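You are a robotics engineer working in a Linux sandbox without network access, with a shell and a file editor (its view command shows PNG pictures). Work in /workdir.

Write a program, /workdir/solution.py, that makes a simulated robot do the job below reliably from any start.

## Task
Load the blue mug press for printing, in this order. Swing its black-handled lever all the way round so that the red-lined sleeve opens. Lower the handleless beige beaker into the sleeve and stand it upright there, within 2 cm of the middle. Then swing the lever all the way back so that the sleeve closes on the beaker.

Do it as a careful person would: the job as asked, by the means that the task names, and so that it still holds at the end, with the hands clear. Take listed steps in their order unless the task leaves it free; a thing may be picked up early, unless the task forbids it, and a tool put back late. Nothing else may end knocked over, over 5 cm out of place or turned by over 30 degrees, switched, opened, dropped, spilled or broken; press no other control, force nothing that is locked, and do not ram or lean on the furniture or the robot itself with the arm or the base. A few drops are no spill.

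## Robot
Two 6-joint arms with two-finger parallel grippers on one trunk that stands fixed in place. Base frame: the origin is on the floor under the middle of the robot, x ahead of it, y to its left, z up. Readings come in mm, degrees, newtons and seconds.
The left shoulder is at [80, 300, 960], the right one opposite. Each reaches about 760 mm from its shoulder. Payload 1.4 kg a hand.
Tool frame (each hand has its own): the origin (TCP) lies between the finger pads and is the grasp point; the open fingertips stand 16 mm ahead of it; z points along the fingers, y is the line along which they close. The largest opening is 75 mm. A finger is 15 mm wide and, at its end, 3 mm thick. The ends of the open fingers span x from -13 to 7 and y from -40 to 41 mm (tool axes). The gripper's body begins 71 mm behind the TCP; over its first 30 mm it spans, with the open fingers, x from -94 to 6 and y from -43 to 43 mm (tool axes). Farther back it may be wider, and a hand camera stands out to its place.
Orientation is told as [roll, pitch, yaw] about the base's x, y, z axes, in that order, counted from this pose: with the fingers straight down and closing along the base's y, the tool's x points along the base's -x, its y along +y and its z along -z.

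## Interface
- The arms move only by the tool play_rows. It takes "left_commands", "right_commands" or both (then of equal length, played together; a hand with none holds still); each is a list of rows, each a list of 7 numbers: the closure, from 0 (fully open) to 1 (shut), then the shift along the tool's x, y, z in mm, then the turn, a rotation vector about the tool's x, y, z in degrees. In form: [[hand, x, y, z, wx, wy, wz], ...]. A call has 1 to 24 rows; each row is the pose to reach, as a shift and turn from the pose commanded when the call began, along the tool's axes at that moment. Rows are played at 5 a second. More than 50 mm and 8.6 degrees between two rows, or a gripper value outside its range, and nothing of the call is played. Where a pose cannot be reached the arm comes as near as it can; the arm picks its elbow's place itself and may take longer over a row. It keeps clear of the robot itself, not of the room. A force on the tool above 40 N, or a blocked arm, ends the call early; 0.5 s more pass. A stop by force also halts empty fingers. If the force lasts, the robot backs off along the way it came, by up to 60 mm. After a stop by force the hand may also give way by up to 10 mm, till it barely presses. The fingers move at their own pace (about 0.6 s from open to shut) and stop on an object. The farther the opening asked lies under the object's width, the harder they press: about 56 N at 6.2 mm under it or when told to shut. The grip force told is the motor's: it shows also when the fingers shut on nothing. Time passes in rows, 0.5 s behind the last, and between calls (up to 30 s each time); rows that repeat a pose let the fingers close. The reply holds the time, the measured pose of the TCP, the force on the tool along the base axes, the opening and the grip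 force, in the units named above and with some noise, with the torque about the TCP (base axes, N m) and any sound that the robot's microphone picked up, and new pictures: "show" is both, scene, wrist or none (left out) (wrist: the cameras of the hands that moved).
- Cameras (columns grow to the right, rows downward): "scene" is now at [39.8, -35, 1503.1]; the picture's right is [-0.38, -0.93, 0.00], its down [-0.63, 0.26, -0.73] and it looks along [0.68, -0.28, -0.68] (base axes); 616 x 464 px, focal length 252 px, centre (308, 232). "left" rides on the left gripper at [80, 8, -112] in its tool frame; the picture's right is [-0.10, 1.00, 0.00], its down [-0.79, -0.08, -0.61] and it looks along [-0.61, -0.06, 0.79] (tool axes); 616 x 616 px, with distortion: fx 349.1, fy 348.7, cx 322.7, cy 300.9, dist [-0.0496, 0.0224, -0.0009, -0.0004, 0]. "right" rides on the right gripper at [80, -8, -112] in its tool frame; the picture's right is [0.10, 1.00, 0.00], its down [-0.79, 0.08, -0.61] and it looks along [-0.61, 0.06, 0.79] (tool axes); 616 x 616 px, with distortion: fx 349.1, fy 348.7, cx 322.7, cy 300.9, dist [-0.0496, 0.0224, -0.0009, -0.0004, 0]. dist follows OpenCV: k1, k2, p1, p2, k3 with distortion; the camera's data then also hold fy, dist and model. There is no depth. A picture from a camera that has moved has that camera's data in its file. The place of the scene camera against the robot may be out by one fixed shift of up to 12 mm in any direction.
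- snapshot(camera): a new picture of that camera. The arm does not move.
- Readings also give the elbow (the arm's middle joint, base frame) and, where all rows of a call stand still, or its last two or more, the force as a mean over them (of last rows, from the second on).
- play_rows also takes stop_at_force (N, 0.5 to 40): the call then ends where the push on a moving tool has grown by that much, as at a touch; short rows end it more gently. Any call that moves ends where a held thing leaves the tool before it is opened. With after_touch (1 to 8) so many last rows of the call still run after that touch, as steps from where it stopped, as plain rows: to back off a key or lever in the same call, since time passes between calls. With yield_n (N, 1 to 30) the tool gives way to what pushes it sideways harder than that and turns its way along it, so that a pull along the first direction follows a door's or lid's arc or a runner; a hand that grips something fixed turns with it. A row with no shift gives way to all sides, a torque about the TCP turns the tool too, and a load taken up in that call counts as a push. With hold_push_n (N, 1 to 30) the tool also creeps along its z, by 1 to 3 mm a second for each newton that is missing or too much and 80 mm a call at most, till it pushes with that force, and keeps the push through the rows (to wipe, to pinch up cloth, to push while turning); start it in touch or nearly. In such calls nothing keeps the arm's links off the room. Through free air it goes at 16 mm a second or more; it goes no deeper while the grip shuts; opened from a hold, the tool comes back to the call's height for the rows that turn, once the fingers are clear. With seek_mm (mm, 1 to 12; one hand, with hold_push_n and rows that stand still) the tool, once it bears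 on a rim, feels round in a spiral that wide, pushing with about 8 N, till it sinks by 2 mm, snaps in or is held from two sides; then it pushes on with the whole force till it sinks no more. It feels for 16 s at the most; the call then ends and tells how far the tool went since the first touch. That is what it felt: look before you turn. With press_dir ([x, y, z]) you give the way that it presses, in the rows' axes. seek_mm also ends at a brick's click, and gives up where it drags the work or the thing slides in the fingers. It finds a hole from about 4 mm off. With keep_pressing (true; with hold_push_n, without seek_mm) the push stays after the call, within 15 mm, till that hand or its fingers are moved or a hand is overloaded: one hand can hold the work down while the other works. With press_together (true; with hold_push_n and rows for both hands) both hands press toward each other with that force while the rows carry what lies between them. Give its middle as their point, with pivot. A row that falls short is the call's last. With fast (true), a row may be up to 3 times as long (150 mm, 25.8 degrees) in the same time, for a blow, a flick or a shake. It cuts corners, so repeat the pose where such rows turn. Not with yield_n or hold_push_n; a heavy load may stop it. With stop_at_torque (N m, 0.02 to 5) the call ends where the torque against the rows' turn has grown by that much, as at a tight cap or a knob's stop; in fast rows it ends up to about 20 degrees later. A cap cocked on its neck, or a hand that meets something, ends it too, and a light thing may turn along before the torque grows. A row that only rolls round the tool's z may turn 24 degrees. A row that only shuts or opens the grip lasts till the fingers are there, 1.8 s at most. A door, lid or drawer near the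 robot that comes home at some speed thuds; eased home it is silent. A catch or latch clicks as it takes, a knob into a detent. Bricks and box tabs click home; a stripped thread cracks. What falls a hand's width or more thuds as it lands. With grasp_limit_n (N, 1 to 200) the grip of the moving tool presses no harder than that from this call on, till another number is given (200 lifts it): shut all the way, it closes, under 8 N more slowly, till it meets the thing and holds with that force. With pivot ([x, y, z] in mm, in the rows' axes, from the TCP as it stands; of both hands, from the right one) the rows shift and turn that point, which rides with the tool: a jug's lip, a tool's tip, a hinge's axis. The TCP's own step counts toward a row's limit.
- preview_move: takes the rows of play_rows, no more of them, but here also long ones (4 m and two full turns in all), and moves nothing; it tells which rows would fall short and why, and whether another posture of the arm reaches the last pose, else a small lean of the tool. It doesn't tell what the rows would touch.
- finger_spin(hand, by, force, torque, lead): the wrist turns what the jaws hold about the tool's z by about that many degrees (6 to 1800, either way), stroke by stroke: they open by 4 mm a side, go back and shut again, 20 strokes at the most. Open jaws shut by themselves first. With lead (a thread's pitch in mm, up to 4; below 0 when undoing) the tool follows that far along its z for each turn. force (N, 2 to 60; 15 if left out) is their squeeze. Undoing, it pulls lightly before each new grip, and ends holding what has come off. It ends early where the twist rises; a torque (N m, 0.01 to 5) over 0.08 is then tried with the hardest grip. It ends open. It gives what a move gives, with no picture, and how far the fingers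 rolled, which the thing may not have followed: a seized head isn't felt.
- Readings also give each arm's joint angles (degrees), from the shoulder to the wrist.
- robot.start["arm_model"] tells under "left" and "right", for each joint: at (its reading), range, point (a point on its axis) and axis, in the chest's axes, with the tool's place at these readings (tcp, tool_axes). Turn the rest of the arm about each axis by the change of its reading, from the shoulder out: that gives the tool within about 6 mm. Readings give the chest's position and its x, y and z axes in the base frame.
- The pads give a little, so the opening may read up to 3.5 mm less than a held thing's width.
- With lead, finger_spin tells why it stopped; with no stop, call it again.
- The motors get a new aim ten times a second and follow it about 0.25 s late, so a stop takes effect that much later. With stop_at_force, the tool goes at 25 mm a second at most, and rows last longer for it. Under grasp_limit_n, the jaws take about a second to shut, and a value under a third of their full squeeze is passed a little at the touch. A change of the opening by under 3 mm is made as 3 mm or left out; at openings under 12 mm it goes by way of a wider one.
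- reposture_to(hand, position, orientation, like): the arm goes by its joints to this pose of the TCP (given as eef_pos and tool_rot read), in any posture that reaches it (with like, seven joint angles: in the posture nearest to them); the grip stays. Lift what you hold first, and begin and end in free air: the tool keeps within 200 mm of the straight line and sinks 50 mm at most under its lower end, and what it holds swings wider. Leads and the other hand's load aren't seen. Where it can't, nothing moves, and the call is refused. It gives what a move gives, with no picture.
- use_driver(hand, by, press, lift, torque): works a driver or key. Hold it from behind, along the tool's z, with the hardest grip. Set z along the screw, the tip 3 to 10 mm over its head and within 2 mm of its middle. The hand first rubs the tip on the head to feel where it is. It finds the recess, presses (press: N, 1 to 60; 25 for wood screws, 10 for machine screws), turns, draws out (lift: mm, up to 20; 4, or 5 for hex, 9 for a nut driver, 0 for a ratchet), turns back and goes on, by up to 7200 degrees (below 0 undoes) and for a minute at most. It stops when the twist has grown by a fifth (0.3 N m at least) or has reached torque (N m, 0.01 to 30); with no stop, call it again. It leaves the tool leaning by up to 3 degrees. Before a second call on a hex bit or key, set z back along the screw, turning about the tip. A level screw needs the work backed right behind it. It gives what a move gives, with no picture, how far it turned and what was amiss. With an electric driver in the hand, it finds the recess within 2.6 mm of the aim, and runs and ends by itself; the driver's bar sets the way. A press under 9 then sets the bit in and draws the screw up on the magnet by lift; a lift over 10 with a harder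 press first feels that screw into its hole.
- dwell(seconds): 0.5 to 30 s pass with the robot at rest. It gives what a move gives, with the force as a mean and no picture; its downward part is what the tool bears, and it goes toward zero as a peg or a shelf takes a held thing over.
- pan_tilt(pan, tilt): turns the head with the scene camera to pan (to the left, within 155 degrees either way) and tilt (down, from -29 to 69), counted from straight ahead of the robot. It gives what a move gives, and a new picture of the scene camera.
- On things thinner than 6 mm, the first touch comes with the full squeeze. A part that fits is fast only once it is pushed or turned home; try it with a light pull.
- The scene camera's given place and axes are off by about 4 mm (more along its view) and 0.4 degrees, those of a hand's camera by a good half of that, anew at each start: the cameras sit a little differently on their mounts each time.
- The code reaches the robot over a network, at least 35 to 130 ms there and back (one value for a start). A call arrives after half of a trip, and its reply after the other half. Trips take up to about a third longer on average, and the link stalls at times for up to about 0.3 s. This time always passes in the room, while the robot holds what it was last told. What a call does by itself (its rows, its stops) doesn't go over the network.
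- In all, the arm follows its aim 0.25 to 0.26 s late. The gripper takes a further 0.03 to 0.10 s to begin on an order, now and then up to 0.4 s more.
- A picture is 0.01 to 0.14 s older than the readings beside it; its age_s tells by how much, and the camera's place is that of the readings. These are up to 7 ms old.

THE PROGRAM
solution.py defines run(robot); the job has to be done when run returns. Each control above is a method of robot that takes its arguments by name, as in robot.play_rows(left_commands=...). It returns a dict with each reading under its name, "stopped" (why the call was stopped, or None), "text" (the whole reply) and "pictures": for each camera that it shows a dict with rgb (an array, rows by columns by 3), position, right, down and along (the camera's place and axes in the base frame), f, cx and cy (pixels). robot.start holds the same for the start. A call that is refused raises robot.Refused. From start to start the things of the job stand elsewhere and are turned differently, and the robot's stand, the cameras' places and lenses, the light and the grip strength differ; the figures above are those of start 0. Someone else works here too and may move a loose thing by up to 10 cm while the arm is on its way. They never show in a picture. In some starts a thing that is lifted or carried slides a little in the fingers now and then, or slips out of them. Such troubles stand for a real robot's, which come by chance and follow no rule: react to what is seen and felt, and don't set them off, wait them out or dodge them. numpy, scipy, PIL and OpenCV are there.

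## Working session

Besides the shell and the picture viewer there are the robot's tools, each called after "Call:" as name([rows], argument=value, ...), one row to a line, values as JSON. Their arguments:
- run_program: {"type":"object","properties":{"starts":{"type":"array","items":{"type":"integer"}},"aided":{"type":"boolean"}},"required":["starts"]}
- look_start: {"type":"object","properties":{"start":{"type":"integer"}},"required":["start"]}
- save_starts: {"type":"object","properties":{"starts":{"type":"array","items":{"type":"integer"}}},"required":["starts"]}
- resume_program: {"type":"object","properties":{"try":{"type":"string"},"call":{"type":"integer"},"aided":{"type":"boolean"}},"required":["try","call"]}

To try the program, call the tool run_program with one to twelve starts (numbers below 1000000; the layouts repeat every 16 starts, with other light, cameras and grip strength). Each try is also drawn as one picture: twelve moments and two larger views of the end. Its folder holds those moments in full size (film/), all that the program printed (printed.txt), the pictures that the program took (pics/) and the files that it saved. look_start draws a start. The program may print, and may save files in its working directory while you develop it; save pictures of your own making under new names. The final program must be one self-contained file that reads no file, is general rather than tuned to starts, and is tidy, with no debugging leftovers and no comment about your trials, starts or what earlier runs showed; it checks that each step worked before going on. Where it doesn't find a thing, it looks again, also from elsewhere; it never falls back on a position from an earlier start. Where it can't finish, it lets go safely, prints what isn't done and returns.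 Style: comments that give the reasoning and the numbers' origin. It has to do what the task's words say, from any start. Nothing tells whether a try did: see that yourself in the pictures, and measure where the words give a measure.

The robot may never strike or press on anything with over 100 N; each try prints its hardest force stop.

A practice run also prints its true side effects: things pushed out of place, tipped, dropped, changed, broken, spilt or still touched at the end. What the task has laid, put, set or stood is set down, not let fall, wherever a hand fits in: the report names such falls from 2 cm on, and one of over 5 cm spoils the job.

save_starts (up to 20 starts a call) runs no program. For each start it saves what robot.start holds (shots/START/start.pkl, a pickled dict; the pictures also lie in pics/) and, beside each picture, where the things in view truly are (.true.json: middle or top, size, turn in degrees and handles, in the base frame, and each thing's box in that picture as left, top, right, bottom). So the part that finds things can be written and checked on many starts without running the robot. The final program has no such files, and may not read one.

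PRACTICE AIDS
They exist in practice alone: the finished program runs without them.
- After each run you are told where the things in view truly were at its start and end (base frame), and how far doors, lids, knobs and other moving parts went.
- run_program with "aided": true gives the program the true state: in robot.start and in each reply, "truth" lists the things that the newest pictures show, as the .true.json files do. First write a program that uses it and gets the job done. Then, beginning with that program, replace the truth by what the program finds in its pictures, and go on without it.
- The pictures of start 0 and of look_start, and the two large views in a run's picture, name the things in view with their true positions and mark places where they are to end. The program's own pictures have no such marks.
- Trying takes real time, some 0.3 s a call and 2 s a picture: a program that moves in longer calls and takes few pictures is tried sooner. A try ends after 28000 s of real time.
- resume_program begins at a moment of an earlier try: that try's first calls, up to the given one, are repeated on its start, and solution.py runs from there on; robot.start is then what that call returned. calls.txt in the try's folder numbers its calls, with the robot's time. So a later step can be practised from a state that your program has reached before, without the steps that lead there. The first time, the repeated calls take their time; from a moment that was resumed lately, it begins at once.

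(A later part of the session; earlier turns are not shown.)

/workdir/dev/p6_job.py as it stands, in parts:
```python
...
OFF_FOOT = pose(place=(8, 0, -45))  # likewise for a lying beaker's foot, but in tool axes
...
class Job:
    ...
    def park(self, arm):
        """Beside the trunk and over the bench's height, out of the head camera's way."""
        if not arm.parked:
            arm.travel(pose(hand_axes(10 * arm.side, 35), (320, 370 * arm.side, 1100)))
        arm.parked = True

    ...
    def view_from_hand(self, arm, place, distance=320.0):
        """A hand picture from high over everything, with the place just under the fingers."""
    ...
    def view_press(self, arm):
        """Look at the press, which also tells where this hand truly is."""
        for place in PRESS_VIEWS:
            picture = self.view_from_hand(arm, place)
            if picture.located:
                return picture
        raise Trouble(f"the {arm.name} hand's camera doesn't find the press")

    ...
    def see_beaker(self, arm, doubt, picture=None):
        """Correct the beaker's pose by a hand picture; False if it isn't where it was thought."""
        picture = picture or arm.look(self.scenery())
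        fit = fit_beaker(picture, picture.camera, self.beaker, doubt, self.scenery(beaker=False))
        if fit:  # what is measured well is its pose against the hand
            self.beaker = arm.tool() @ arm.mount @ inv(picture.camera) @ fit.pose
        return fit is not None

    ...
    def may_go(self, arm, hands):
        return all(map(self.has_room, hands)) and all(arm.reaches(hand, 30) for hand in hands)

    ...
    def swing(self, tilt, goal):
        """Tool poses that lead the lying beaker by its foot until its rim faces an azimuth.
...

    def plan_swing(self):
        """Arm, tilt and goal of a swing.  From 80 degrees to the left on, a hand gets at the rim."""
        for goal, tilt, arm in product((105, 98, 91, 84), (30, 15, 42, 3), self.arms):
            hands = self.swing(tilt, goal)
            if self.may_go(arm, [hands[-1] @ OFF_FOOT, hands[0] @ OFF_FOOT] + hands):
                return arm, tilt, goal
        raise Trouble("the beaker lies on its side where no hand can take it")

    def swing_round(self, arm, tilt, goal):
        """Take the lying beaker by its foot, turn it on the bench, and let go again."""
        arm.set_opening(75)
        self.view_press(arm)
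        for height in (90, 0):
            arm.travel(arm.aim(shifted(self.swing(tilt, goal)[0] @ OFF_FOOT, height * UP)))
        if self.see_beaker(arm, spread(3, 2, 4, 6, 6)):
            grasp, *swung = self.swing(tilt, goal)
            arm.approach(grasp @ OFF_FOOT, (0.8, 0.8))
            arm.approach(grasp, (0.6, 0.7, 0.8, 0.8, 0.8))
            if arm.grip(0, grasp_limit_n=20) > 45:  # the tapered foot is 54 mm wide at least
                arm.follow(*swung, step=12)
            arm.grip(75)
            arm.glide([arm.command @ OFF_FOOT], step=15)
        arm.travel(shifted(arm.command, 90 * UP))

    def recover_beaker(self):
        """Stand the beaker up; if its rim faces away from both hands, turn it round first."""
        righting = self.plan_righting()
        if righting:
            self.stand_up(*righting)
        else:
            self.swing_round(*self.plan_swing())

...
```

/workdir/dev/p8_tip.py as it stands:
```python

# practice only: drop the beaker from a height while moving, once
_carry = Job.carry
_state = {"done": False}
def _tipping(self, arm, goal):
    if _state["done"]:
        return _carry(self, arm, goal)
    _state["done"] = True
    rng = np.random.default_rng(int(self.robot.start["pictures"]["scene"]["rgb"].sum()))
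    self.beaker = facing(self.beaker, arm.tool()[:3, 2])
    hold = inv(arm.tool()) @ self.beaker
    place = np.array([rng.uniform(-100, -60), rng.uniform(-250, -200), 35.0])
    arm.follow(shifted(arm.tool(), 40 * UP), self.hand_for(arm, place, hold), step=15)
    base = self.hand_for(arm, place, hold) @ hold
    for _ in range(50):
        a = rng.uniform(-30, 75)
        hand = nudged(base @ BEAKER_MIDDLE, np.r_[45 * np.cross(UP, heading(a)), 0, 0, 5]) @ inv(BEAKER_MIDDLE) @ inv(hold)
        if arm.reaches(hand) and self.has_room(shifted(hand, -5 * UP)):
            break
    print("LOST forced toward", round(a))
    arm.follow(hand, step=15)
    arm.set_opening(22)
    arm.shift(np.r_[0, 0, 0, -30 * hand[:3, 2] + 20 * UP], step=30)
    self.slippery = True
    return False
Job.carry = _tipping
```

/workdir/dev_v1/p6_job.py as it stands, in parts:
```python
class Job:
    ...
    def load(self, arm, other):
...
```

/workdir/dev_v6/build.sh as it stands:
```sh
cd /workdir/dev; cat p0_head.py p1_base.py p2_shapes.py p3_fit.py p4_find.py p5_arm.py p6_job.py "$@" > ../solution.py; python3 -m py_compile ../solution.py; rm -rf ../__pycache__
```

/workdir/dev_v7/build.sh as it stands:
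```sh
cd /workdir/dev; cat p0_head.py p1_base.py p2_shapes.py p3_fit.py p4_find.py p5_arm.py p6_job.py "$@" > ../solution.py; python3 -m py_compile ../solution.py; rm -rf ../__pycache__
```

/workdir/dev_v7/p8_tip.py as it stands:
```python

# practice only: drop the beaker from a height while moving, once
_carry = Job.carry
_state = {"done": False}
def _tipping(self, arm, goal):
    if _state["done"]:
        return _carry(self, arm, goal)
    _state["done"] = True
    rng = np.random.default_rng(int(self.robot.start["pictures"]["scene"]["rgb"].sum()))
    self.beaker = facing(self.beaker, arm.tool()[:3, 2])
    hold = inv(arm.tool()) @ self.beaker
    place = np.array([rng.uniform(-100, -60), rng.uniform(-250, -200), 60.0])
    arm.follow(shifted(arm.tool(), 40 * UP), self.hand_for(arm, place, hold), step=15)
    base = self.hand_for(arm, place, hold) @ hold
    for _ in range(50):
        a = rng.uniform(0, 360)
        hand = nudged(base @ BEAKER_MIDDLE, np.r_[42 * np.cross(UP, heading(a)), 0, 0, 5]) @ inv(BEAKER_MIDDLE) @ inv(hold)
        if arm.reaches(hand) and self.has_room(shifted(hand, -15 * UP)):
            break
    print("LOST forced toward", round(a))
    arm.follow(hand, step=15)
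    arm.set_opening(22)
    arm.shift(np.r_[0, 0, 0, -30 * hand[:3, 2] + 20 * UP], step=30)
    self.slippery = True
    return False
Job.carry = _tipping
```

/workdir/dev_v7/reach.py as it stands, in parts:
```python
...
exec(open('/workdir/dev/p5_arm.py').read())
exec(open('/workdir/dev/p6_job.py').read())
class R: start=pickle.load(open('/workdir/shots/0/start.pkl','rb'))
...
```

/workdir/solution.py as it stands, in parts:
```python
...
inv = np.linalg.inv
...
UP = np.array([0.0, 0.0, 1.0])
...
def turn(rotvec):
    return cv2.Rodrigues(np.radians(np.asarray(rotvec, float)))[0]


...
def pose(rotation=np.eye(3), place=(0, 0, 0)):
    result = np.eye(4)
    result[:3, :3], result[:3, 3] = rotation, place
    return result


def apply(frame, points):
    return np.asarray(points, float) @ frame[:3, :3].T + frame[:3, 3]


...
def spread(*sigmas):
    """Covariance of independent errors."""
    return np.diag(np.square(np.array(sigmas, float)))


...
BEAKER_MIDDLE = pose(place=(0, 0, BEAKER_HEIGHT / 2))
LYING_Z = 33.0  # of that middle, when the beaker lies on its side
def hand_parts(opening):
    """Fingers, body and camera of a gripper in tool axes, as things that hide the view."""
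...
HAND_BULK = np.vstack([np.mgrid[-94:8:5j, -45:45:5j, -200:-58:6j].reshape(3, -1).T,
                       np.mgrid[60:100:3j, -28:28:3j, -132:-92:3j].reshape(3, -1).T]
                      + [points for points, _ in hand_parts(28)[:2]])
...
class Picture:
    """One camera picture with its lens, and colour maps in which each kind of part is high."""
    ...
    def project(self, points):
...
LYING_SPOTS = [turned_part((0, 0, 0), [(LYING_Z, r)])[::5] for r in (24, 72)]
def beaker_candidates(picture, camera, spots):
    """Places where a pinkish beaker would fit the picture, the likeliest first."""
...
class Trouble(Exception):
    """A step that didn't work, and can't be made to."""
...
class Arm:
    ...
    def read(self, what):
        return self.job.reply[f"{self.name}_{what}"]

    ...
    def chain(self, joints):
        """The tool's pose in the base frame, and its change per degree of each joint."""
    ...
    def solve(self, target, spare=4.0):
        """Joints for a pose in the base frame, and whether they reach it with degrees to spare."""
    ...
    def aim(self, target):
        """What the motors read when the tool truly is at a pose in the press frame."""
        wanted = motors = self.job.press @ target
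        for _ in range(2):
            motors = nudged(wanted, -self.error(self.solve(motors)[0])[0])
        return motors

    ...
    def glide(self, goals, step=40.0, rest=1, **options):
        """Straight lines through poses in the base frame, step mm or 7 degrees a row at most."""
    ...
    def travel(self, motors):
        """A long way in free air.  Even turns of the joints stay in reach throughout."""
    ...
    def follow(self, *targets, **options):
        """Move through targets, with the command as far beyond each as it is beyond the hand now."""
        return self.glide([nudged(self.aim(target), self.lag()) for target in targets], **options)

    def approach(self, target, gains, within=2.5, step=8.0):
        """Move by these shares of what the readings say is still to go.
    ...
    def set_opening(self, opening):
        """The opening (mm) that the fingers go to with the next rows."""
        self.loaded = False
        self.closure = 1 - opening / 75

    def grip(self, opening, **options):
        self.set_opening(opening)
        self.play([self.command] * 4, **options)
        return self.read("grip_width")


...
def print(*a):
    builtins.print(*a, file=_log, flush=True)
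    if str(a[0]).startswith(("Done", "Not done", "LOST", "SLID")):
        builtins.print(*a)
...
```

View /workdir/runs/040_start643/film.png

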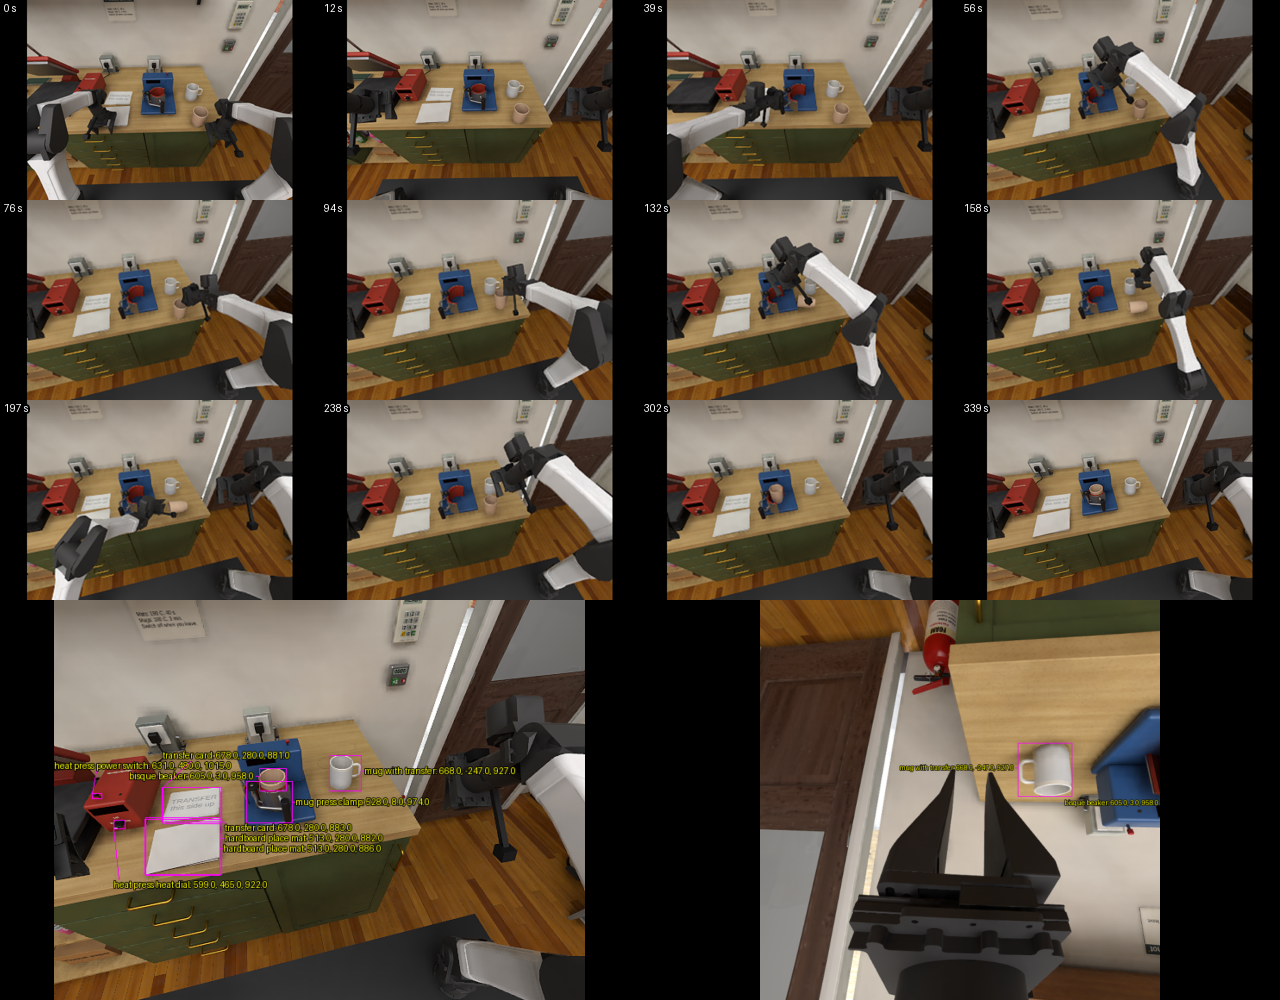

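```bash
cd /workdir; python3 - <<'EOF'
p='dev/p6_job.py'; s=open(p).read()
old=s[s.index("    def plan_swing"):s.index("    def recover_beaker")]
new='''    def plan_swing(self):
        """Arm, tilt and goal of a swing.

        From 80 degrees to the left on, a hand gets at the rim; a shorter swing
        at least brings the beaker to where a second one can go that far.
        """
        for goal, tilt, arm in product((105, 98, 91, 84, 60), (30, 15, 42, 3), self.arms):
            hands = self.swing(tilt, goal)
            if self.may_go(arm, [hands[-1] @ OFF_FOOT, hands[0] @ OFF_FOOT] + hands):
                return arm, tilt, goal
        raise Trouble("the beaker lies on its side where no hand can take it")

    def swing_round(self, arm, tilt, goal):
        """Take the lying beaker by its foot, turn it on the bench, and let go again."""
        arm.set_opening(75)
        self.view_press(arm)
        self.view_from_hand(arm, self.beaker[:3, 3])
        arm.travel(arm.aim(self.swing(tilt, goal)[0] @ OFF_FOOT))
        if self.see_beaker(arm, spread(3, 2, 4, 6, 6)):
            grasp, *swung = self.swing(tilt, goal)
            arm.approach(grasp @ OFF_FOOT, (0.8, 0.8))
            arm.approach(grasp, (0.6, 0.7, 0.8, 0.8, 0.8))
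            if arm.grip(0, grasp_limit_n=20) > 45:  # the tapered foot is 54 mm wide at least
                arm.follow(*swung, step=12)
            arm.grip(75)
            arm.glide([arm.command @ OFF_FOOT], step=15)

'''
s=s.replace(old,new)
open(p,'w').write(s)
EOF
sh dev/build.sh
cat > dev/swing_cov.py <<'EOF'
import sys,pickle,time,numpy as np
from multiprocessing import Pool
exec(open('/workdir/solution.py').read().split("# practice only")[0])
class R: start=pickle.load(open('/workdir/shots/554/start.pkl','rb'))
fing=np.vstack([p for p,_ in hand_parts(75)[:2]]+[np.array([[x,y,z] for x in(-5,6) for y in(-40,40) for z in (0,-20)])])
def clear(job,arm,a,b,beaker):
    ja,jb=arm.solve(a)[0],arm.solve(b)[0]; m=1e9; zz=1e9; room=True
    for j in np.linspace(ja,jb,25):
        h=inv(job.press)@arm.chain(j)[0]
        p=apply(inv(beaker)@h,np.vstack([fing,HAND_BULK[:-18]]))
        r=np.interp(p[:,2],[0,27,106],[27,35.5,38.7])
        d=np.hypot(np.maximum(np.hypot(p[:,0],p[:,1])-r,0),np.maximum(np.maximum(-p[:,2],p[:,2]-106),0))
        m=min(m,d.min()); zz=min(zz,apply(h,fing)[:,2].min())
        q=apply(h,np.vstack([fing,HAND_BULK])); mug=np.hypot(np.maximum(np.hypot(q[:,0]-70,q[:,1]+247)-42,0),np.maximum(q[:,2]-95,0)).min()
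        m=min(m,mug)
    return m
def one(arg):
    cradle,centre,az=arg
    job=Job(R); job.press=pose(place=(*cradle,880)); job.lever=58
    job.beaker=pose(turn([0,0,az])@turn([0,88,0]),(*centre,LYING_Z))@inv(BEAKER_MIDDLE)
    try: arm,tilt,goal=job.plan_swing()
    except Trouble: return '---'
    got=[]
    arm.travel=got.append; arm.look=lambda p:None
    job.view_from_hand(arm,job.beaker[:3,3]); job.park(arm)
    hands=job.swing(tilt,goal)
    c1=clear(job,arm,got[0],job.press@hands[0]@OFF_FOOT,job.beaker)
    c2=clear(job,arm,job.press@hands[-1]@OFF_FOOT,got[1],hands[-1]@inv(hands[0])@job.beaker)
    return f"{arm.name[0]}{tilt}>{goal} {c1:.0f},{c2:.0f}"
if __name__=='__main__':
    A=(-60,-30,0,30,45,60,75)
    print(' '*25,' '.join(f'{a:>14}' for a in A))
    for cradle in ((598,-50),(598,0),(598,50),(648,150)):
        for centre in ((-17,-179),(-60,-180),(-115,-235),(-140,-140),(-30,-250)):
            with Pool(2) as P: res=P.map(one,[(cradle,np.array(centre,float),az) for az in A])
            print(f'{str(cradle):>11} {str(centre):>13}',' '.join(f'{r:>14}' for r in res),flush=True)
EOF
time OMP_NUM_THREADS=1 python3 dev/swing_cov.py
```

```text
                                     -60            -30              0             30             45             60             75
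 (598, -50)   (-17, -179)            ---   r15>84 20,20   r15>84 20,20   r15>84 20,20   r15>84 20,20   r30>60 21,21   r42>60 23,23
 (598, -50)   (-60, -180)            ---   r15>84 20,20   r15>84 20,20   r15>84 20,20   r15>84 20,20   r15>84 20,20   r30>60 21,21
 (598, -50)  (-115, -235)    r3>91 20,20    r3>91 20,20    r3>91 20,20    r3>91 20,20    r3>91 20,20    r3>91 20,20    r3>91 20,20
 (598, -50)  (-140, -140)   r15>84 20,20   r15>84 20,20   r30>60 21,21    r3>91 20,20    r3>91 20,20   r15>84 20,20   r30>60 21,21
 (598, -50)   (-30, -250)   r30>60 21,21   r15>84 20,20   r15>84 20,20   r15>84 20,20   r15>84 20,20   r30>60 21,21            ---
   (598, 0)   (-17, -179)            ---   r30>84 21,21   r15>91 20,20   r15>91 20,20   r15>91 20,20   r30>84 21,21   r42>84 23,23
   (598, 0)   (-60, -180)            ---   r15>91 20,20   r15>91 20,20   r15>91 20,20   r15>91 20,20   r15>91 20,20   r15>91 20,20
   (598, 0)  (-115, -235)    r3>98 20,20    r3>98 20,20    r3>98 20,20    r3>98 20,20    r3>98 20,20    r3>98 20,20    r3>98 20,20
   (598, 0)  (-140, -140)   r15>84 20,20   r15>91 20,20   r30>84 21,21   r15>91 20,20   r15>91 20,20   r30>84 21,21   r30>60 21,21
   (598, 0)   (-30, -250)   r30>84 21,21   r15>91 20,20   r15>91 20,20   r15>91 20,20   r15>91 20,20   r30>84 21,21            ---
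  (598, 50)   (-17, -179)            ---   r30>91 21,21   r30>91 21,21   r30>91 21,21   r30>91 21,21   r30>91 21,21   r30>91 21,21
  (598, 50)   (-60, -180)            ---   r30>91 21,21   r30>91 21,21   r30>91 21,21   r30>91 21,21   r30>91 21,21   r30>91 21,21
  (598, 50)  (-115, -235)   r30>91 21,21   r30>91 21,21   r30>91 21,21   r30>91 21,21   r30>91 21,21   r30>91 21,21   r30>91 21,21
  (598, 50)  (-140, -140)            ---   r30>91 21,21   r30>84 21,21   r30>91 21,21   r30>91 21,21   r30>84 21,21   r30>60 21,21
  (598, 50)   (-30, -250)            ---   r30>91 21,21   r30>91 21,21   r30>91 21,21   r30>91 21,21   r30>91 21,21   r30>91 21,21
 (648, 150)   (-17, -179)            ---            ---   r42>91 23,23   r42>91 23,23   r42>91 23,23   r42>91 23,23            ---
 (648, 150)   (-60, -180)            ---            ---   r42>91 23,23   r42>91 23,23   r42>91 23,23   r42>91 23,23   r42>91 23,23
 (648, 150)  (-115, -235)            ---   r42>91 23,23   r42>91 23,23   r42>91 23,23   r42>91 23,23   r42>91 23,23   r42>91 23,23
 (648, 150)  (-140, -140)            ---            ---   r30>84 21,21   r42>91 23,23   r42>91 23,23   r30>84 21,21   r30>60 21,21
 (648, 150)   (-30, -250)            ---   r42>91 23,23   r42>91 23,23   r42>91 23,23   r42>91 23,23   r42>91 23,23            ---
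real	0m39.468s
user	1m8.162s
sys	0m2.134s
```

```bash
cd /workdir; sh dev/build.sh p9_debug.py p8_tip.py
```

```text
(no output)
```

Call:
run_program(starts=[640,643,644,647,648,651], aided=true)

```text
start 640: the program ran to its end; ended at 237 s after 123 calls; force stops 0; side effects: none; picture: runs/041_start640/film.png
truly, at the start (base frame, mm): mug press clamp middle [528.0, 8.0, 974.0], turned to 58.0 degrees (shut 0.0, open 58.0); bisque beaker middle [528.0, -220.0, 933.0], turned -39.0 degrees; mug press cradle top [598.0, 0.0, 904.0], turned -90.0 degrees; hardboard place mat middle [513.0, 280.0, 886.0], turned -87.0 degrees; hardboard place mat middle [513.0, 280.0, 882.0], turned -90.0 degrees; heat press heat dial middle [599.0, 465.0, 922.0], turned to 0.0 degrees (shut 0.0, open 180.0); transfer card middle [678.0, 280.0, 883.0], turned -93.0 degrees; transfer card middle [678.0, 280.0, 881.0], turned -90.0 degrees; screen bench fourth unit top drawer middle [617.0, 407.0, 741.0], slid to 0.0 (shut 0.0, open 380.0); mug with transfer middle [668.0, -247.0, 927.0], turned -90.0 degrees; heat press power switch middle [631.0, 480.0, 1015.0], turned to -24.0 degrees (shut -24.0, open 24.0); mug press jaw middle [573.0, 4.0, 949.0], turned to -0.0 degrees (shut 0.0, open 14.0); screen bench fourth unit second drawer middle [617.0, 407.0, 595.0], slid to 0.0 (shut 0.0, open 380.0); mug press middle [633.0, 0.0, 960.0], turned -90.0 degrees; heat press middle [698.0, 625.0, 947.0], turned -90.0 degrees; screen bench fifth unit door middle [449.0, -162.0, 466.0], turned to 0.0 degrees (shut 0.0, open 95.0)
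truly, at the end (base frame, mm): mug press clamp middle [527.0, 9.0, 974.0], turned to 57.9 degrees (shut 0.0, open 58.0); bisque beaker middle [605.0, 3.0, 958.0], turned -51.0 degrees; mug press cradle top [598.0, 1.0, 904.0], turned -90.0 degrees; hardboard place mat middle [513.0, 280.0, 886.0], turned -87.0 degrees; hardboard place mat middle [513.0, 280.0, 882.0], turned -90.0 degrees; heat press power switch middle [631.0, 480.0, 1015.0], turned to -24.0 degrees (shut -24.0, open 24.0); heat press heat dial middle [599.0, 465.0, 922.0], turned to 0.0 degrees (shut 0.0, open 180.0); transfer card middle [678.0, 280.0, 883.0], turned -93.0 degrees; transfer card middle [678.0, 280.0, 881.0], turned -90.0 degrees; mug with transfer middle [668.0, -247.0, 927.0], turned -90.0 degrees
truly, parts that move: mug press clamp turns from 0 (shut) to 58 (open) degrees: 58 at the start, -0 to 58 on the way, 57.9 at the end; heat press heat dial turns from 0 (shut) to 180 (open) degrees: 0 at the start, 0 to 0 on the way, 0 at the end; screen bench fourth unit top drawer slides from 0 (shut) to 380 (open) mm: 0 at the start, 0 to 0 on the way, 0 at the end; heat press power switch turns from -24 (shut) to 24 (open) degrees: -24 at the start, -24 to -24 on the way, -24 at the end; mug press jaw turns from 0 (shut) to 14 (open) degrees: -0 at the start, -0 to 3 on the way, 2.9 at the end; screen bench fourth unit second drawer slides from 0 (shut) to 380 (open) mm: 0 at the start, 0 to 0 on the way, 0 at the end; screen bench fifth unit door turns from 0 (shut) to 95 (open) degrees: 0 at the start, 0 to 0 on the way, 0 at the end; mug press power switch turns from -24 (shut) to 24 (open) degrees: -24 at the start, -24 to -24 on the way, -24 at the end
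LOST forced toward 48
Done: the beaker stands in the closed sleeve, 9 mm from its middle.

start 643: the program ran to its end; ended at 407 s after 212 calls; force stops 0; side effects: none; picture: runs/041_start643/film.png
truly, at the start (base frame, mm): mug press clamp middle [528.0, 8.0, 974.0], turned to 58.0 degrees (shut 0.0, open 58.0); bisque beaker middle [451.0, -224.0, 933.0], turned -79.0 degrees; mug press cradle top [598.0, 0.0, 904.0], turned -90.0 degrees; hardboard place mat middle [513.0, 280.0, 886.0], turned -87.0 degrees; hardboard place mat middle [513.0, 280.0, 882.0], turned -90.0 degrees; heat press heat dial middle [599.0, 465.0, 922.0], turned to 0.0 degrees (shut 0.0, open 180.0); transfer card middle [678.0, 280.0, 883.0], turned -93.0 degrees; transfer card middle [678.0, 280.0, 881.0], turned -90.0 degrees; screen bench fourth unit top drawer middle [617.0, 407.0, 741.0], slid to 0.0 (shut 0.0, open 380.0); mug press jaw middle [573.0, 4.0, 949.0], turned to -0.0 degrees (shut 0.0, open 14.0); mug with transfer middle [668.0, -247.0, 927.0], turned -90.0 degrees; screen bench fourth unit second drawer middle [617.0, 407.0, 595.0], slid to 0.0 (shut 0.0, open 380.0); heat press middle [698.0, 625.0, 947.0], turned -90.0 degrees; mug press middle [633.0, 0.0, 960.0], turned -90.0 degrees
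truly, at the end (base frame, mm): mug press clamp middle [528.0, 8.0, 974.0], turned to 57.9 degrees (shut 0.0, open 58.0); bisque beaker middle [605.0, 3.0, 958.0], turned 127.0 degrees; hardboard place mat middle [513.0, 280.0, 886.0], turned -87.0 degrees; hardboard place mat middle [513.0, 280.0, 882.0], turned -90.0 degrees; heat press power switch middle [631.0, 480.0, 1015.0], turned to -24.0 degrees (shut -24.0, open 24.0); heat press heat dial middle [599.0, 465.0, 922.0], turned to 0.0 degrees (shut 0.0, open 180.0); mug with transfer middle [668.0, -247.0, 927.0], turned -90.0 degrees; transfer card middle [678.0, 280.0, 883.0], turned -93.0 degrees; transfer card middle [678.0, 280.0, 881.0], turned -90.0 degrees
truly, parts that move: mug press clamp turns from 0 (shut) to 58 (open) degrees: 58 at the start, -0 to 58 on the way, 57.9 at the end; heat press heat dial turns from 0 (shut) to 180 (open) degrees: 0 at the start, 0 to 0 on the way, 0 at the end; screen bench fourth unit top drawer slides from 0 (shut) to 380 (open) mm: 0 at the start, 0 to 0 on the way, 0 at the end; mug press jaw turns from 0 (shut) to 14 (open) degrees: -0 at the start, -0 to 3.2 on the way, 3.1 at the end; screen bench fourth unit second drawer slides from 0 (shut) to 380 (open) mm: 0 at the start, 0 to 0 on the way, 0 at the end; mug press power switch turns from -24 (shut) to 24 (open) degrees: -24 at the start, -24 to -24 on the way, -24 at the end; heat press power switch turns from -24 (shut) to 24 (open) degrees: -24 at the start, -24 to -24 on the way, -24 at the end
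LOST forced toward 65
SLID: RIGHTING None az 60.0 [ -50. -178.   34.]
SLID: SWING right (15, 91)
SLID: RIGHTING ('left', [0.9, -0.03, -0.44], (60, -33.0)) az 89.0 [-107. -231.   33.]
Done: the beaker stands in the closed sleeve, 10 mm from its middle.

start 644: the program ran to its end; ended at 207 s after 87 calls; force stops 0; side effects: bisque ware tipped; picture: runs/041_start644/film.png
truly, at the start (base frame, mm): mug press clamp middle [528.0, 58.0, 974.0], turned to 58.0 degrees (shut 0.0, open 58.0); bisque beaker middle [532.0, -163.0, 933.0], turned -40.0 degrees; mug press cradle top [598.0, 50.0, 904.0], turned -90.0 degrees; hardboard place mat middle [513.0, 330.0, 886.0], turned -87.0 degrees; hardboard place mat middle [513.0, 330.0, 882.0], turned -90.0 degrees; transfer card middle [678.0, 330.0, 883.0], turned -93.0 degrees; transfer card middle [678.0, 330.0, 881.0], turned -90.0 degrees; mug with transfer middle [668.0, -197.0, 927.0], turned -90.0 degrees; screen bench fourth unit top drawer middle [617.0, 457.0, 741.0], slid to 0.0 (shut 0.0, open 380.0); mug press jaw middle [573.0, 54.0, 949.0], turned to -0.0 degrees (shut 0.0, open 14.0); heat press power switch middle [631.0, 530.0, 1015.0], turned to -24.0 degrees (shut -24.0, open 24.0); mug press middle [633.0, 50.0, 960.0], turned -90.0 degrees; screen bench fourth unit second drawer middle [617.0, 457.0, 595.0], slid to 0.0 (shut 0.0, open 380.0)
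truly, at the end (base frame, mm): mug press clamp middle [510.0, 137.0, 974.0], turned to 0.0 degrees (shut 0.0, open 58.0); bisque beaker middle [487.0, -180.0, 912.0], turned 2.0 degrees; mug press cradle top [598.0, 50.0, 904.0], turned -90.0 degrees; hardboard place mat middle [513.0, 330.0, 886.0], turned -87.0 degrees; hardboard place mat middle [513.0, 330.0, 882.0], turned -90.0 degrees; heat press heat dial middle [599.0, 515.0, 922.0], turned to 0.0 degrees (shut 0.0, open 180.0); heat press power switch middle [631.0, 530.0, 1015.0], turned to -24.0 degrees (shut -24.0, open 24.0); mug press jaw middle [530.0, 96.0, 949.0], turned to -0.0 degrees (shut 0.0, open 14.0); transfer card middle [678.0, 330.0, 883.0], turned -93.0 degrees; transfer card middle [678.0, 330.0, 881.0], turned -90.0 degrees; mug with transfer middle [668.0, -197.0, 927.0], turned -90.0 degrees
truly, parts that move: mug press clamp turns from 0 (shut) to 58 (open) degrees: 58 at the start, -0 to 58 on the way, 0 at the end; screen bench fourth unit top drawer slides from 0 (shut) to 380 (open) mm: 0 at the start, 0 to 0 on the way, 0 at the end; mug press jaw turns from 0 (shut) to 14 (open) degrees: -0 at the start, -0 to -0 on the way, -0 at the end; heat press power switch turns from -24 (shut) to 24 (open) degrees: -24 at the start, -24 to -24 on the way, -24 at the end; screen bench fourth unit second drawer slides from 0 (shut) to 380 (open) mm: 0 at the start, 0 to 0 on the way, 0 at the end; heat press heat dial turns from 0 (shut) to 180 (open) degrees: 0 at the start, 0 to 0 on the way, 0 at the end; mug press power switch turns from -24 (shut) to 24 (open) degrees: -24 at the start, -24 to -24 on the way, -24 at the end
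LOST forced toward 38
SLID: RIGHTING None az 38.0 [ -33. -173.   36.]
SLID: SWING right (30, 91)
Not done: stand the beaker in the sleeve, close the sleeve on it (the beaker is not to be seen).

start 647: the program ran to its end; ended at 340 s after 164 calls; force stops 0; side effects: none; picture: runs/041_start647/film.png
truly, at the start (base frame, mm): mug press clamp middle [578.0, 158.0, 974.0], turned to 58.0 degrees (shut 0.0, open 58.0); bisque beaker middle [572.0, -141.0, 933.0], turned -2.0 degrees; mug press cradle top [648.0, 150.0, 904.0], turned -90.0 degrees; hardboard place mat middle [563.0, 430.0, 886.0], turned -87.0 degrees; hardboard place mat middle [563.0, 430.0, 882.0], turned -90.0 degrees; mug press jaw middle [623.0, 154.0, 949.0], turned to -0.0 degrees (shut 0.0, open 14.0); transfer card middle [728.0, 430.0, 883.0], turned -93.0 degrees; transfer card middle [728.0, 430.0, 881.0], turned -90.0 degrees; mug press middle [683.0, 150.0, 960.0], turned -90.0 degrees; mug with transfer middle [718.0, -97.0, 927.0], turned -90.0 degrees; screen bench fourth unit top drawer middle [667.0, 557.0, 741.0], slid to 0.0 (shut 0.0, open 380.0)
truly, at the end (base frame, mm): mug press clamp middle [578.0, 158.0, 974.0], turned to 57.9 degrees (shut 0.0, open 58.0); bisque beaker middle [657.0, 153.0, 958.0], turned 116.0 degrees; hardboard place mat middle [563.0, 430.0, 886.0], turned -87.0 degrees; hardboard place mat middle [563.0, 430.0, 882.0], turned -90.0 degrees; mug press jaw middle [621.0, 154.0, 949.0], turned to 2.1 degrees (shut 0.0, open 14.0)
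truly, parts that move: mug press clamp turns from 0 (shut) to 58 (open) degrees: 58 at the start, -0 to 58 on the way, 57.9 at the end; mug press jaw turns from 0 (shut) to 14 (open) degrees: -0 at the start, -0 to 2.2 on the way, 2.1 at the end; screen bench fourth unit top drawer slides from 0 (shut) to 380 (open) mm: 0 at the start, 0 to 0 on the way, 0 at the end; mug press power switch turns from -24 (shut) to 24 (open) degrees: -24 at the start, -24 to -24 on the way, -24 at the end; heat press heat dial turns from 0 (shut) to 180 (open) degrees: 0 at the start, 0 to 0 on the way, 0 at the end; heat press power switch turns from -24 (shut) to 24 (open) degrees: -24 at the start, -24 to -24 on the way, -24 at the end
LOST forced toward 36
SLID: RIGHTING None az 40.0 [ -35. -237.   34.]
SLID: SWING right (42, 91)
SLID: RIGHTING ('left', [0.95, -0.01, -0.31], (52, -33.0)) az 91.0 [-112. -237.   32.]
Done: the beaker stands in the closed sleeve, 9 mm from its middle.

start 648: the program ran to its end; ended at 334 s after 167 calls; force stops 0; side effects: none; picture: runs/041_start648/film.png
truly, at the start (base frame, mm): mug press clamp middle [528.0, -42.0, 974.0], turned to 58.0 degrees (shut 0.0, open 58.0); bisque beaker middle [511.0, -326.0, 933.0], turned 55.0 degrees; mug press cradle top [598.0, -50.0, 904.0], turned -90.0 degrees; hardboard place mat middle [513.0, 230.0, 886.0], turned -87.0 degrees; hardboard place mat middle [513.0, 230.0, 882.0], turned -90.0 degrees; heat press heat dial middle [599.0, 415.0, 922.0], turned to 0.0 degrees (shut 0.0, open 180.0); screen bench fourth unit top drawer middle [617.0, 357.0, 741.0], slid to 0.0 (shut 0.0, open 380.0); transfer card middle [678.0, 230.0, 883.0], turned -93.0 degrees; transfer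 card middle [678.0, 230.0, 881.0], turned -90.0 degrees; mug with transfer middle [668.0, -297.0, 927.0], turned -90.0 degrees; screen bench fourth unit second drawer middle [617.0, 357.0, 595.0], slid to 0.0 (shut 0.0, open 380.0); mug press jaw middle [573.0, -46.0, 949.0], turned to -0.0 degrees (shut 0.0, open 14.0); heat press middle [698.0, 575.0, 947.0], turned -90.0 degrees
truly, at the end (base frame, mm): mug press clamp middle [528.0, -42.0, 974.0], turned to 57.9 degrees (shut 0.0, open 58.0); bisque beaker middle [604.0, -46.0, 959.0], turned -41.0 degrees; mug press cradle top [598.0, -50.0, 904.0], turned -90.0 degrees; hardboard place mat middle [513.0, 230.0, 886.0], turned -87.0 degrees; hardboard place mat middle [513.0, 230.0, 882.0], turned -90.0 degrees; heat press heat dial middle [599.0, 415.0, 922.0], turned to 0.0 degrees (shut 0.0, open 180.0); heat press power switch middle [631.0, 430.0, 1015.0], turned to -24.0 degrees (shut -24.0, open 24.0); mug with transfer middle [668.0, -297.0, 927.0], turned -90.0 degrees; transfer card middle [678.0, 230.0, 883.0], turned -93.0 degrees; transfer card middle [678.0, 230.0, 881.0], turned -90.0 degrees; mug press jaw middle [570.0, -46.0, 949.0], turned to 2.7 degrees (shut 0.0, open 14.0); heat press middle [698.0, 575.0, 947.0], turned -90.0 degrees; screen bench fourth unit top drawer middle [617.0, 357.0, 741.0], slid to 0.0 (shut 0.0, open 380.0); heat press hot plate middle [683.0, 620.0, 1117.0], slid to -0.0 (shut 0.0, open 14.0)
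truly, parts that move: mug press clamp turns from 0 (shut) to 58 (open) degrees: 58 at the start, -0 to 58 on the way, 57.9 at the end; heat press heat dial turns from 0 (shut) to 180 (open) degrees: 0 at the start, 0 to 0 on the way, 0 at the end; screen bench fourth unit top drawer slides from 0 (shut) to 380 (open) mm: 0 at the start, 0 to 0 on the way, 0 at the end; screen bench fourth unit second drawer slides from 0 (shut) to 380 (open) mm: 0 at the start, 0 to 0 on the way, 0 at the end; mug press jaw turns from 0 (shut) to 14 (open) degrees: -0 at the start, -0 to 2.8 on the way, 2.7 at the end; heat press hot plate slides from 0 (shut) to 14 (open) mm: -0 at the start, -0 to -0 on the way, -0 at the end; mug press power switch turns from -24 (shut) to 24 (open) degrees: -24 at the start, -24 to -24 on the way, -24 at the end; heat press power switch turns from -24 (shut) to 24 (open) degrees: -24 at the start, -24 to -24 on the way, -24 at the end
LOST forced toward 65
SLID: RIGHTING None az 76.0 [ -75. -172.   34.]
SLID: SWING right (15, 84)
SLID: RIGHTING ('left', [0.89, -0.11, -0.44], (68, -33.0)) az 84.0 [-111. -228.   35.]
Done: the beaker stands in the closed sleeve, 7 mm from its middle.

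start 651: the program ran to its end; ended at 126 s after 61 calls; force stops 0; side effects: bisque ware tipped; bisque ware was dropped, not set down; bisque beaker was let fall 6 cm into its place; picture: runs/041_start651/film.png
truly, at the start (base frame, mm): mug press clamp middle [578.0, 158.0, 974.0], turned to 58.0 degrees (shut 0.0, open 58.0); bisque beaker middle [607.0, -72.0, 933.0], turned 170.0 degrees; mug press cradle top [648.0, 150.0, 904.0], turned -90.0 degrees; hardboard place mat middle [563.0, 430.0, 886.0], turned -87.0 degrees; hardboard place mat middle [563.0, 430.0, 882.0], turned -90.0 degrees; mug press jaw middle [623.0, 154.0, 949.0], turned to -0.0 degrees (shut 0.0, open 14.0); transfer card middle [728.0, 430.0, 883.0], turned -93.0 degrees; transfer card middle [728.0, 430.0, 881.0], turned -90.0 degrees; mug press middle [683.0, 150.0, 960.0], turned -90.0 degrees; mug with transfer middle [718.0, -97.0, 927.0], turned -90.0 degrees; screen bench fourth unit top drawer middle [667.0, 557.0, 741.0], slid to 0.0 (shut 0.0, open 380.0)
truly, at the end (base frame, mm): mug press clamp middle [560.0, 237.0, 974.0], turned to 0.0 degrees (shut 0.0, open 58.0); bisque beaker middle [657.0, -39.0, 912.0], turned 152.0 degrees; mug press cradle top [648.0, 150.0, 904.0], turned -90.0 degrees; hardboard place mat middle [563.0, 430.0, 886.0], turned -87.0 degrees; hardboard place mat middle [563.0, 430.0, 882.0], turned -90.0 degrees; mug press jaw middle [580.0, 196.0, 949.0], turned to -0.0 degrees (shut 0.0, open 14.0)
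truly, parts that move: mug press clamp turns from 0 (shut) to 58 (open) degrees: 58 at the start, -0 to 58 on the way, 0 at the end; mug press jaw turns from 0 (shut) to 14 (open) degrees: -0 at the start, -0 to -0 on the way, -0 at the end; screen bench fourth unit top drawer slides from 0 (shut) to 380 (open) mm: 0 at the start, 0 to 0 on the way, 0 at the end; mug press power switch turns from -24 (shut) to 24 (open) degrees: -24 at the start, -24 to -24 on the way, -24 at the end; heat press heat dial turns from 0 (shut) to 180 (open) degrees: 0 at the start, 0 to 0 on the way, 0 at the end
LOST forced toward 58
SLID: RIGHTING None az 56.0 [   6. -189.   33.]
Not done: stand the beaker in the sleeve, close the sleeve on it (the beaker lies on its side where no hand can take it).
```

```bash
cd /workdir; for s in 643 644; do echo == $s; grep -E "CANDS|beaker at|RIGHTING|PLAN|LOST|width|not seen|set down|stands" runs/041_start$s/log.txt | cut -c1-200; done; ls runs/041_start644/pics/*.png | tail -12; awk '/SWING/{c++} c>=1' runs/041_start644/log.txt | grep -E "look|CANDS" | cut -c1-150
```

```text
== 643
beaker at [-147.9 -224.8   -0.6] middle [ 460. -224.  933.] lean 0.0 az 67.0
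PLAN right [ 1.  0. 24.] 56
   width 6.3
   width 2.6
   width 3.1
LOST forced toward 65
   CANDS standing []
   CANDS lying [(101, 101, 1.0, [-50.0, -178.0, 34.0], 60), (100, 100, 1.0, [-48.0, -178.0, 33.0], 62), (101, 101, 1.0, [-48.0, -178.0, 32.0], 64)]
beaker at [ -75.8 -224.5   33.7] middle [ 557. -176.  914.] lean 90.0 az 60.0
SLID: RIGHTING None az 60.0 [ -50. -178.   34.]
   CANDS standing []
   CANDS lying [(116, 117, 0.99, [-107.0, -231.0, 33.0], 89), (116, 117, 0.99, [-107.0, -230.0, 34.0], 90), (116, 117, 0.99, [-107.0, -231.0, 34.0], 89)]
beaker at [-108.1 -283.6   32.1] middle [ 500. -229.  914.] lean 89.0 az 89.0
SLID: RIGHTING ('left', [0.9, -0.03, -0.44], (60, -33.0)) az 89.0 [-107. -231.   33.]
   width 2.9
   set down True [-113.1 -196.     5. ]
   CANDS standing [(152, 170, 0.89, [-109.0, -200.0, 53.0], -179), (142, 170, 0.84, [-107.0, -199.0, 52.0], 88)]
   CANDS lying [(61, 88, 0.69, [-1.0, -181.0, 13.0], 153), (86, 143, 0.6, [-91.0, -199.0, 45.0], 5), (82, 144, 0.57, [-91.0, -191.0, 43.0], 23)]
beaker at [-108.7 -199.5    0.4] middle [ 498. -198.  934.] lean 0.0 az -179.0
PLAN right [ 1.  0. 24.] 56
   width 2.6
   width 3.1
   set down True [ -93.  -162.4    0.7]
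   CANDS standing [(159, 170, 0.94, [-96.0, -162.0, 54.0], 172)]
   CANDS lying [(59, 81, 0.73, [13.0, -128.0, 16.0], 164), (59, 82, 0.72, [18.0, -125.0, 12.0], 161), (90, 143, 0.63, [-80.0, -159.0, 47.0], 13)]
beaker at [ -95.5 -161.6    0.6] middle [ 511. -160.  934.] lean 0.0 az 172.0
PLAN right [ 1.  0. 24.] 56
   width 2.6
   width 3.1
   set down True [ 7.8  4.1 27.1]
stands True
stands True
Done: the beaker stands in the closed sleeve, 10 mm from its middle.
== 644
beaker at [ -64.6 -215.8   -0.1] middle [ 533. -161.  936.] lean 0.0 az -174.0
PLAN left [ 1.  0. 24.] 58
   width 2.4
   width 3.1
LOST forced toward 38
   CANDS standing []
   CANDS lying [(109, 129, 0.84, [-33.0, -173.0, 36.0], 38), (108, 129, 0.84, [-33.0, -173.0, 36.0], 37)]
beaker at [ -74.5 -205.7   36.1] middle [ 565. -118.  919.] lean 90.0 az 38.0
SLID: RIGHTING None az 38.0 [ -33. -173.   36.]
   CANDS standing []
   CANDS lying []
   CANDS standing []
   CANDS lying []
   CANDS standing []
   CANDS lying [(28, 43, 0.65, [143.0, -173.0, 68.0], 91), (53, 91, 0.58, [100.0, -156.0, 48.0], -40)]
runs/041_start644/pics/071_right.png
runs/041_start644/pics/073_right.png
runs/041_start644/pics/076_right.png
runs/041_start644/pics/091_right.png
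runs/041_start644/pics/093_right.png
runs/041_start644/pics/097_left.png
runs/041_start644/pics/099_left.png
runs/041_start644/pics/103_left.png
runs/041_start644/pics/105_left.png
runs/041_start644/pics/107_scene.png
runs/041_start644/pics/108_scene.png
runs/041_start644/pics/109_scene.png
   look right 93/109 err [-2.4  0.1 -0.5  0.8  1.8  0.8] new [-0.3  0.  -0.2  0.5  0.7 -0.1] sd [0.5 0.5 0.5 2.1 2.4 2.2] True
   look right 59/66 err [-1.8  0.5 -0.1 -3.4  2.3  1.8] new [-0.  -0.   0.1 -0.2 -0.1 -0.3] sd [0.4 0.4 0.4 2.1 2.4 2.3] True
   look right 29/36 err [-2.   0.8 -0.3 -2.2  2.8  0.4] new [-0.3  0.2 -0.3  1.7  1.2 -1.2] sd [0.5 0.5 0.5 2.8 2.8 2.4] True
   look right 97/114 err [-2.4  0.2 -0.5  0.7  2.1  0.4] new [-0.1  0.1  0.   0.   0.2 -0.5] sd [0.3 0.3 0.3 1.1 1.5 1.1] True
   look right 81/89 err [-1.8  0.5 -0.1 -3.1  2.5  1.9] new [-0.  -0.   0.  -0.1 -0.3 -0.2] sd [0.3 0.3 0.3 1.4 1.8 1.7] True
   CANDS standing []
   CANDS lying []
   look left 87/111 err [ 2.5  2.3  0.1  5.6 14.4 -8.6] new [-0.2  0.  -0.2  0.2  2.   0.3] sd [0.3 0.3 0.3 1.3 1.4 1.4] True
   look left 83/85 err [  3.5   1.7   0.1   6.1  14.3 -10. ] new [ 0.4  0.1 -0.1 -1.2  0.3 -1. ] sd [0.4 0.4 0.4 2.2 2.1 1.8] True
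   CANDS standing []
   CANDS lying []
   look left 89/110 err [ 2.6  2.3  0.1  5.5 14.5 -8.7] new [-0.1  0.  -0.  -0.   0.5  0. ] sd [0.2 0.2 0.2 0.9 0.9 0.9] True
   look left 99/106 err [ 1.5  2.9 -0.3  4.9 13.9 -6.9] new [-0.3 -0.  -0.4  0.2  0.4 -0.1] sd [0.5 0.5 0.5 2.7 2.4 2.4] True
   CANDS standing []
   CANDS lying [(28, 43, 0.65, [143.0, -173.0, 68.0], 91), (53, 91, 0.58, [100.0, -156.0, 48.0], -40)]
```

```bash
cd /workdir; cat > dev/lyview.py <<'EOF'
import sys,pickle,numpy as np,cv2,glob
exec(open('/workdir/solution.py').read().split("# practice only")[0])
run=sys.argv[1]
D=pickle.load(open(f'/workdir/runs/{run}/fits.pkl','rb'))
tiles=[]
for n in sys.argv[2:]:
    f=glob.glob(f'/workdir/runs/{run}/pics/{int(n):03d}_*.png')[0]; im=cv2.imread(f)
    same=[d for d in D if d[1]['rgb'].shape==im.shape and np.array_equal(d[1]['rgb'][::16,::16,::-1],im[::16,::16])]
    P=Picture(same[0][1]); cam=same[0][6]
    c=beaker_candidates(P,cam,LYING_SPOTS); print(n,[x.round() for x in c], 'usual',P.usual_pink, len(same))
    pk=np.clip((P.pink-P.usual_pink+0.1)/0.3*255,0,255).astype(np.uint8)
    for i,x in enumerate(c):
        q=P.project(apply(inv(cam),[x+33*UP]))[0]; cv2.circle(im,tuple(q.astype(int)),6,(0,255,0) if i<2 else (255,0,0),2)
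    tiles.append(np.vstack([cv2.resize(t[::-1,::-1],(450,450),interpolation=cv2.INTER_AREA) for t in (im,cv2.cvtColor(pk,cv2.COLOR_GRAY2BGR))]))
cv2.imwrite('/workdir/m1.png',np.hstack(tiles))
EOF
python3 dev/lyview.py 041_start644 93 99
```

```text
93 [array([-158.,  -38.,    0.]), array([ 166., -122.,    0.]), array([-146., -104.,    0.]), array([ 100., -158.,    0.])] usual 0.04881184 41
99 [array([ 196., -170.,    0.]), array([ 196., -494.,    0.]), array([ 136., -218.,    0.]), array([  64., -320.,    0.])] usual 0.052146234 31
```

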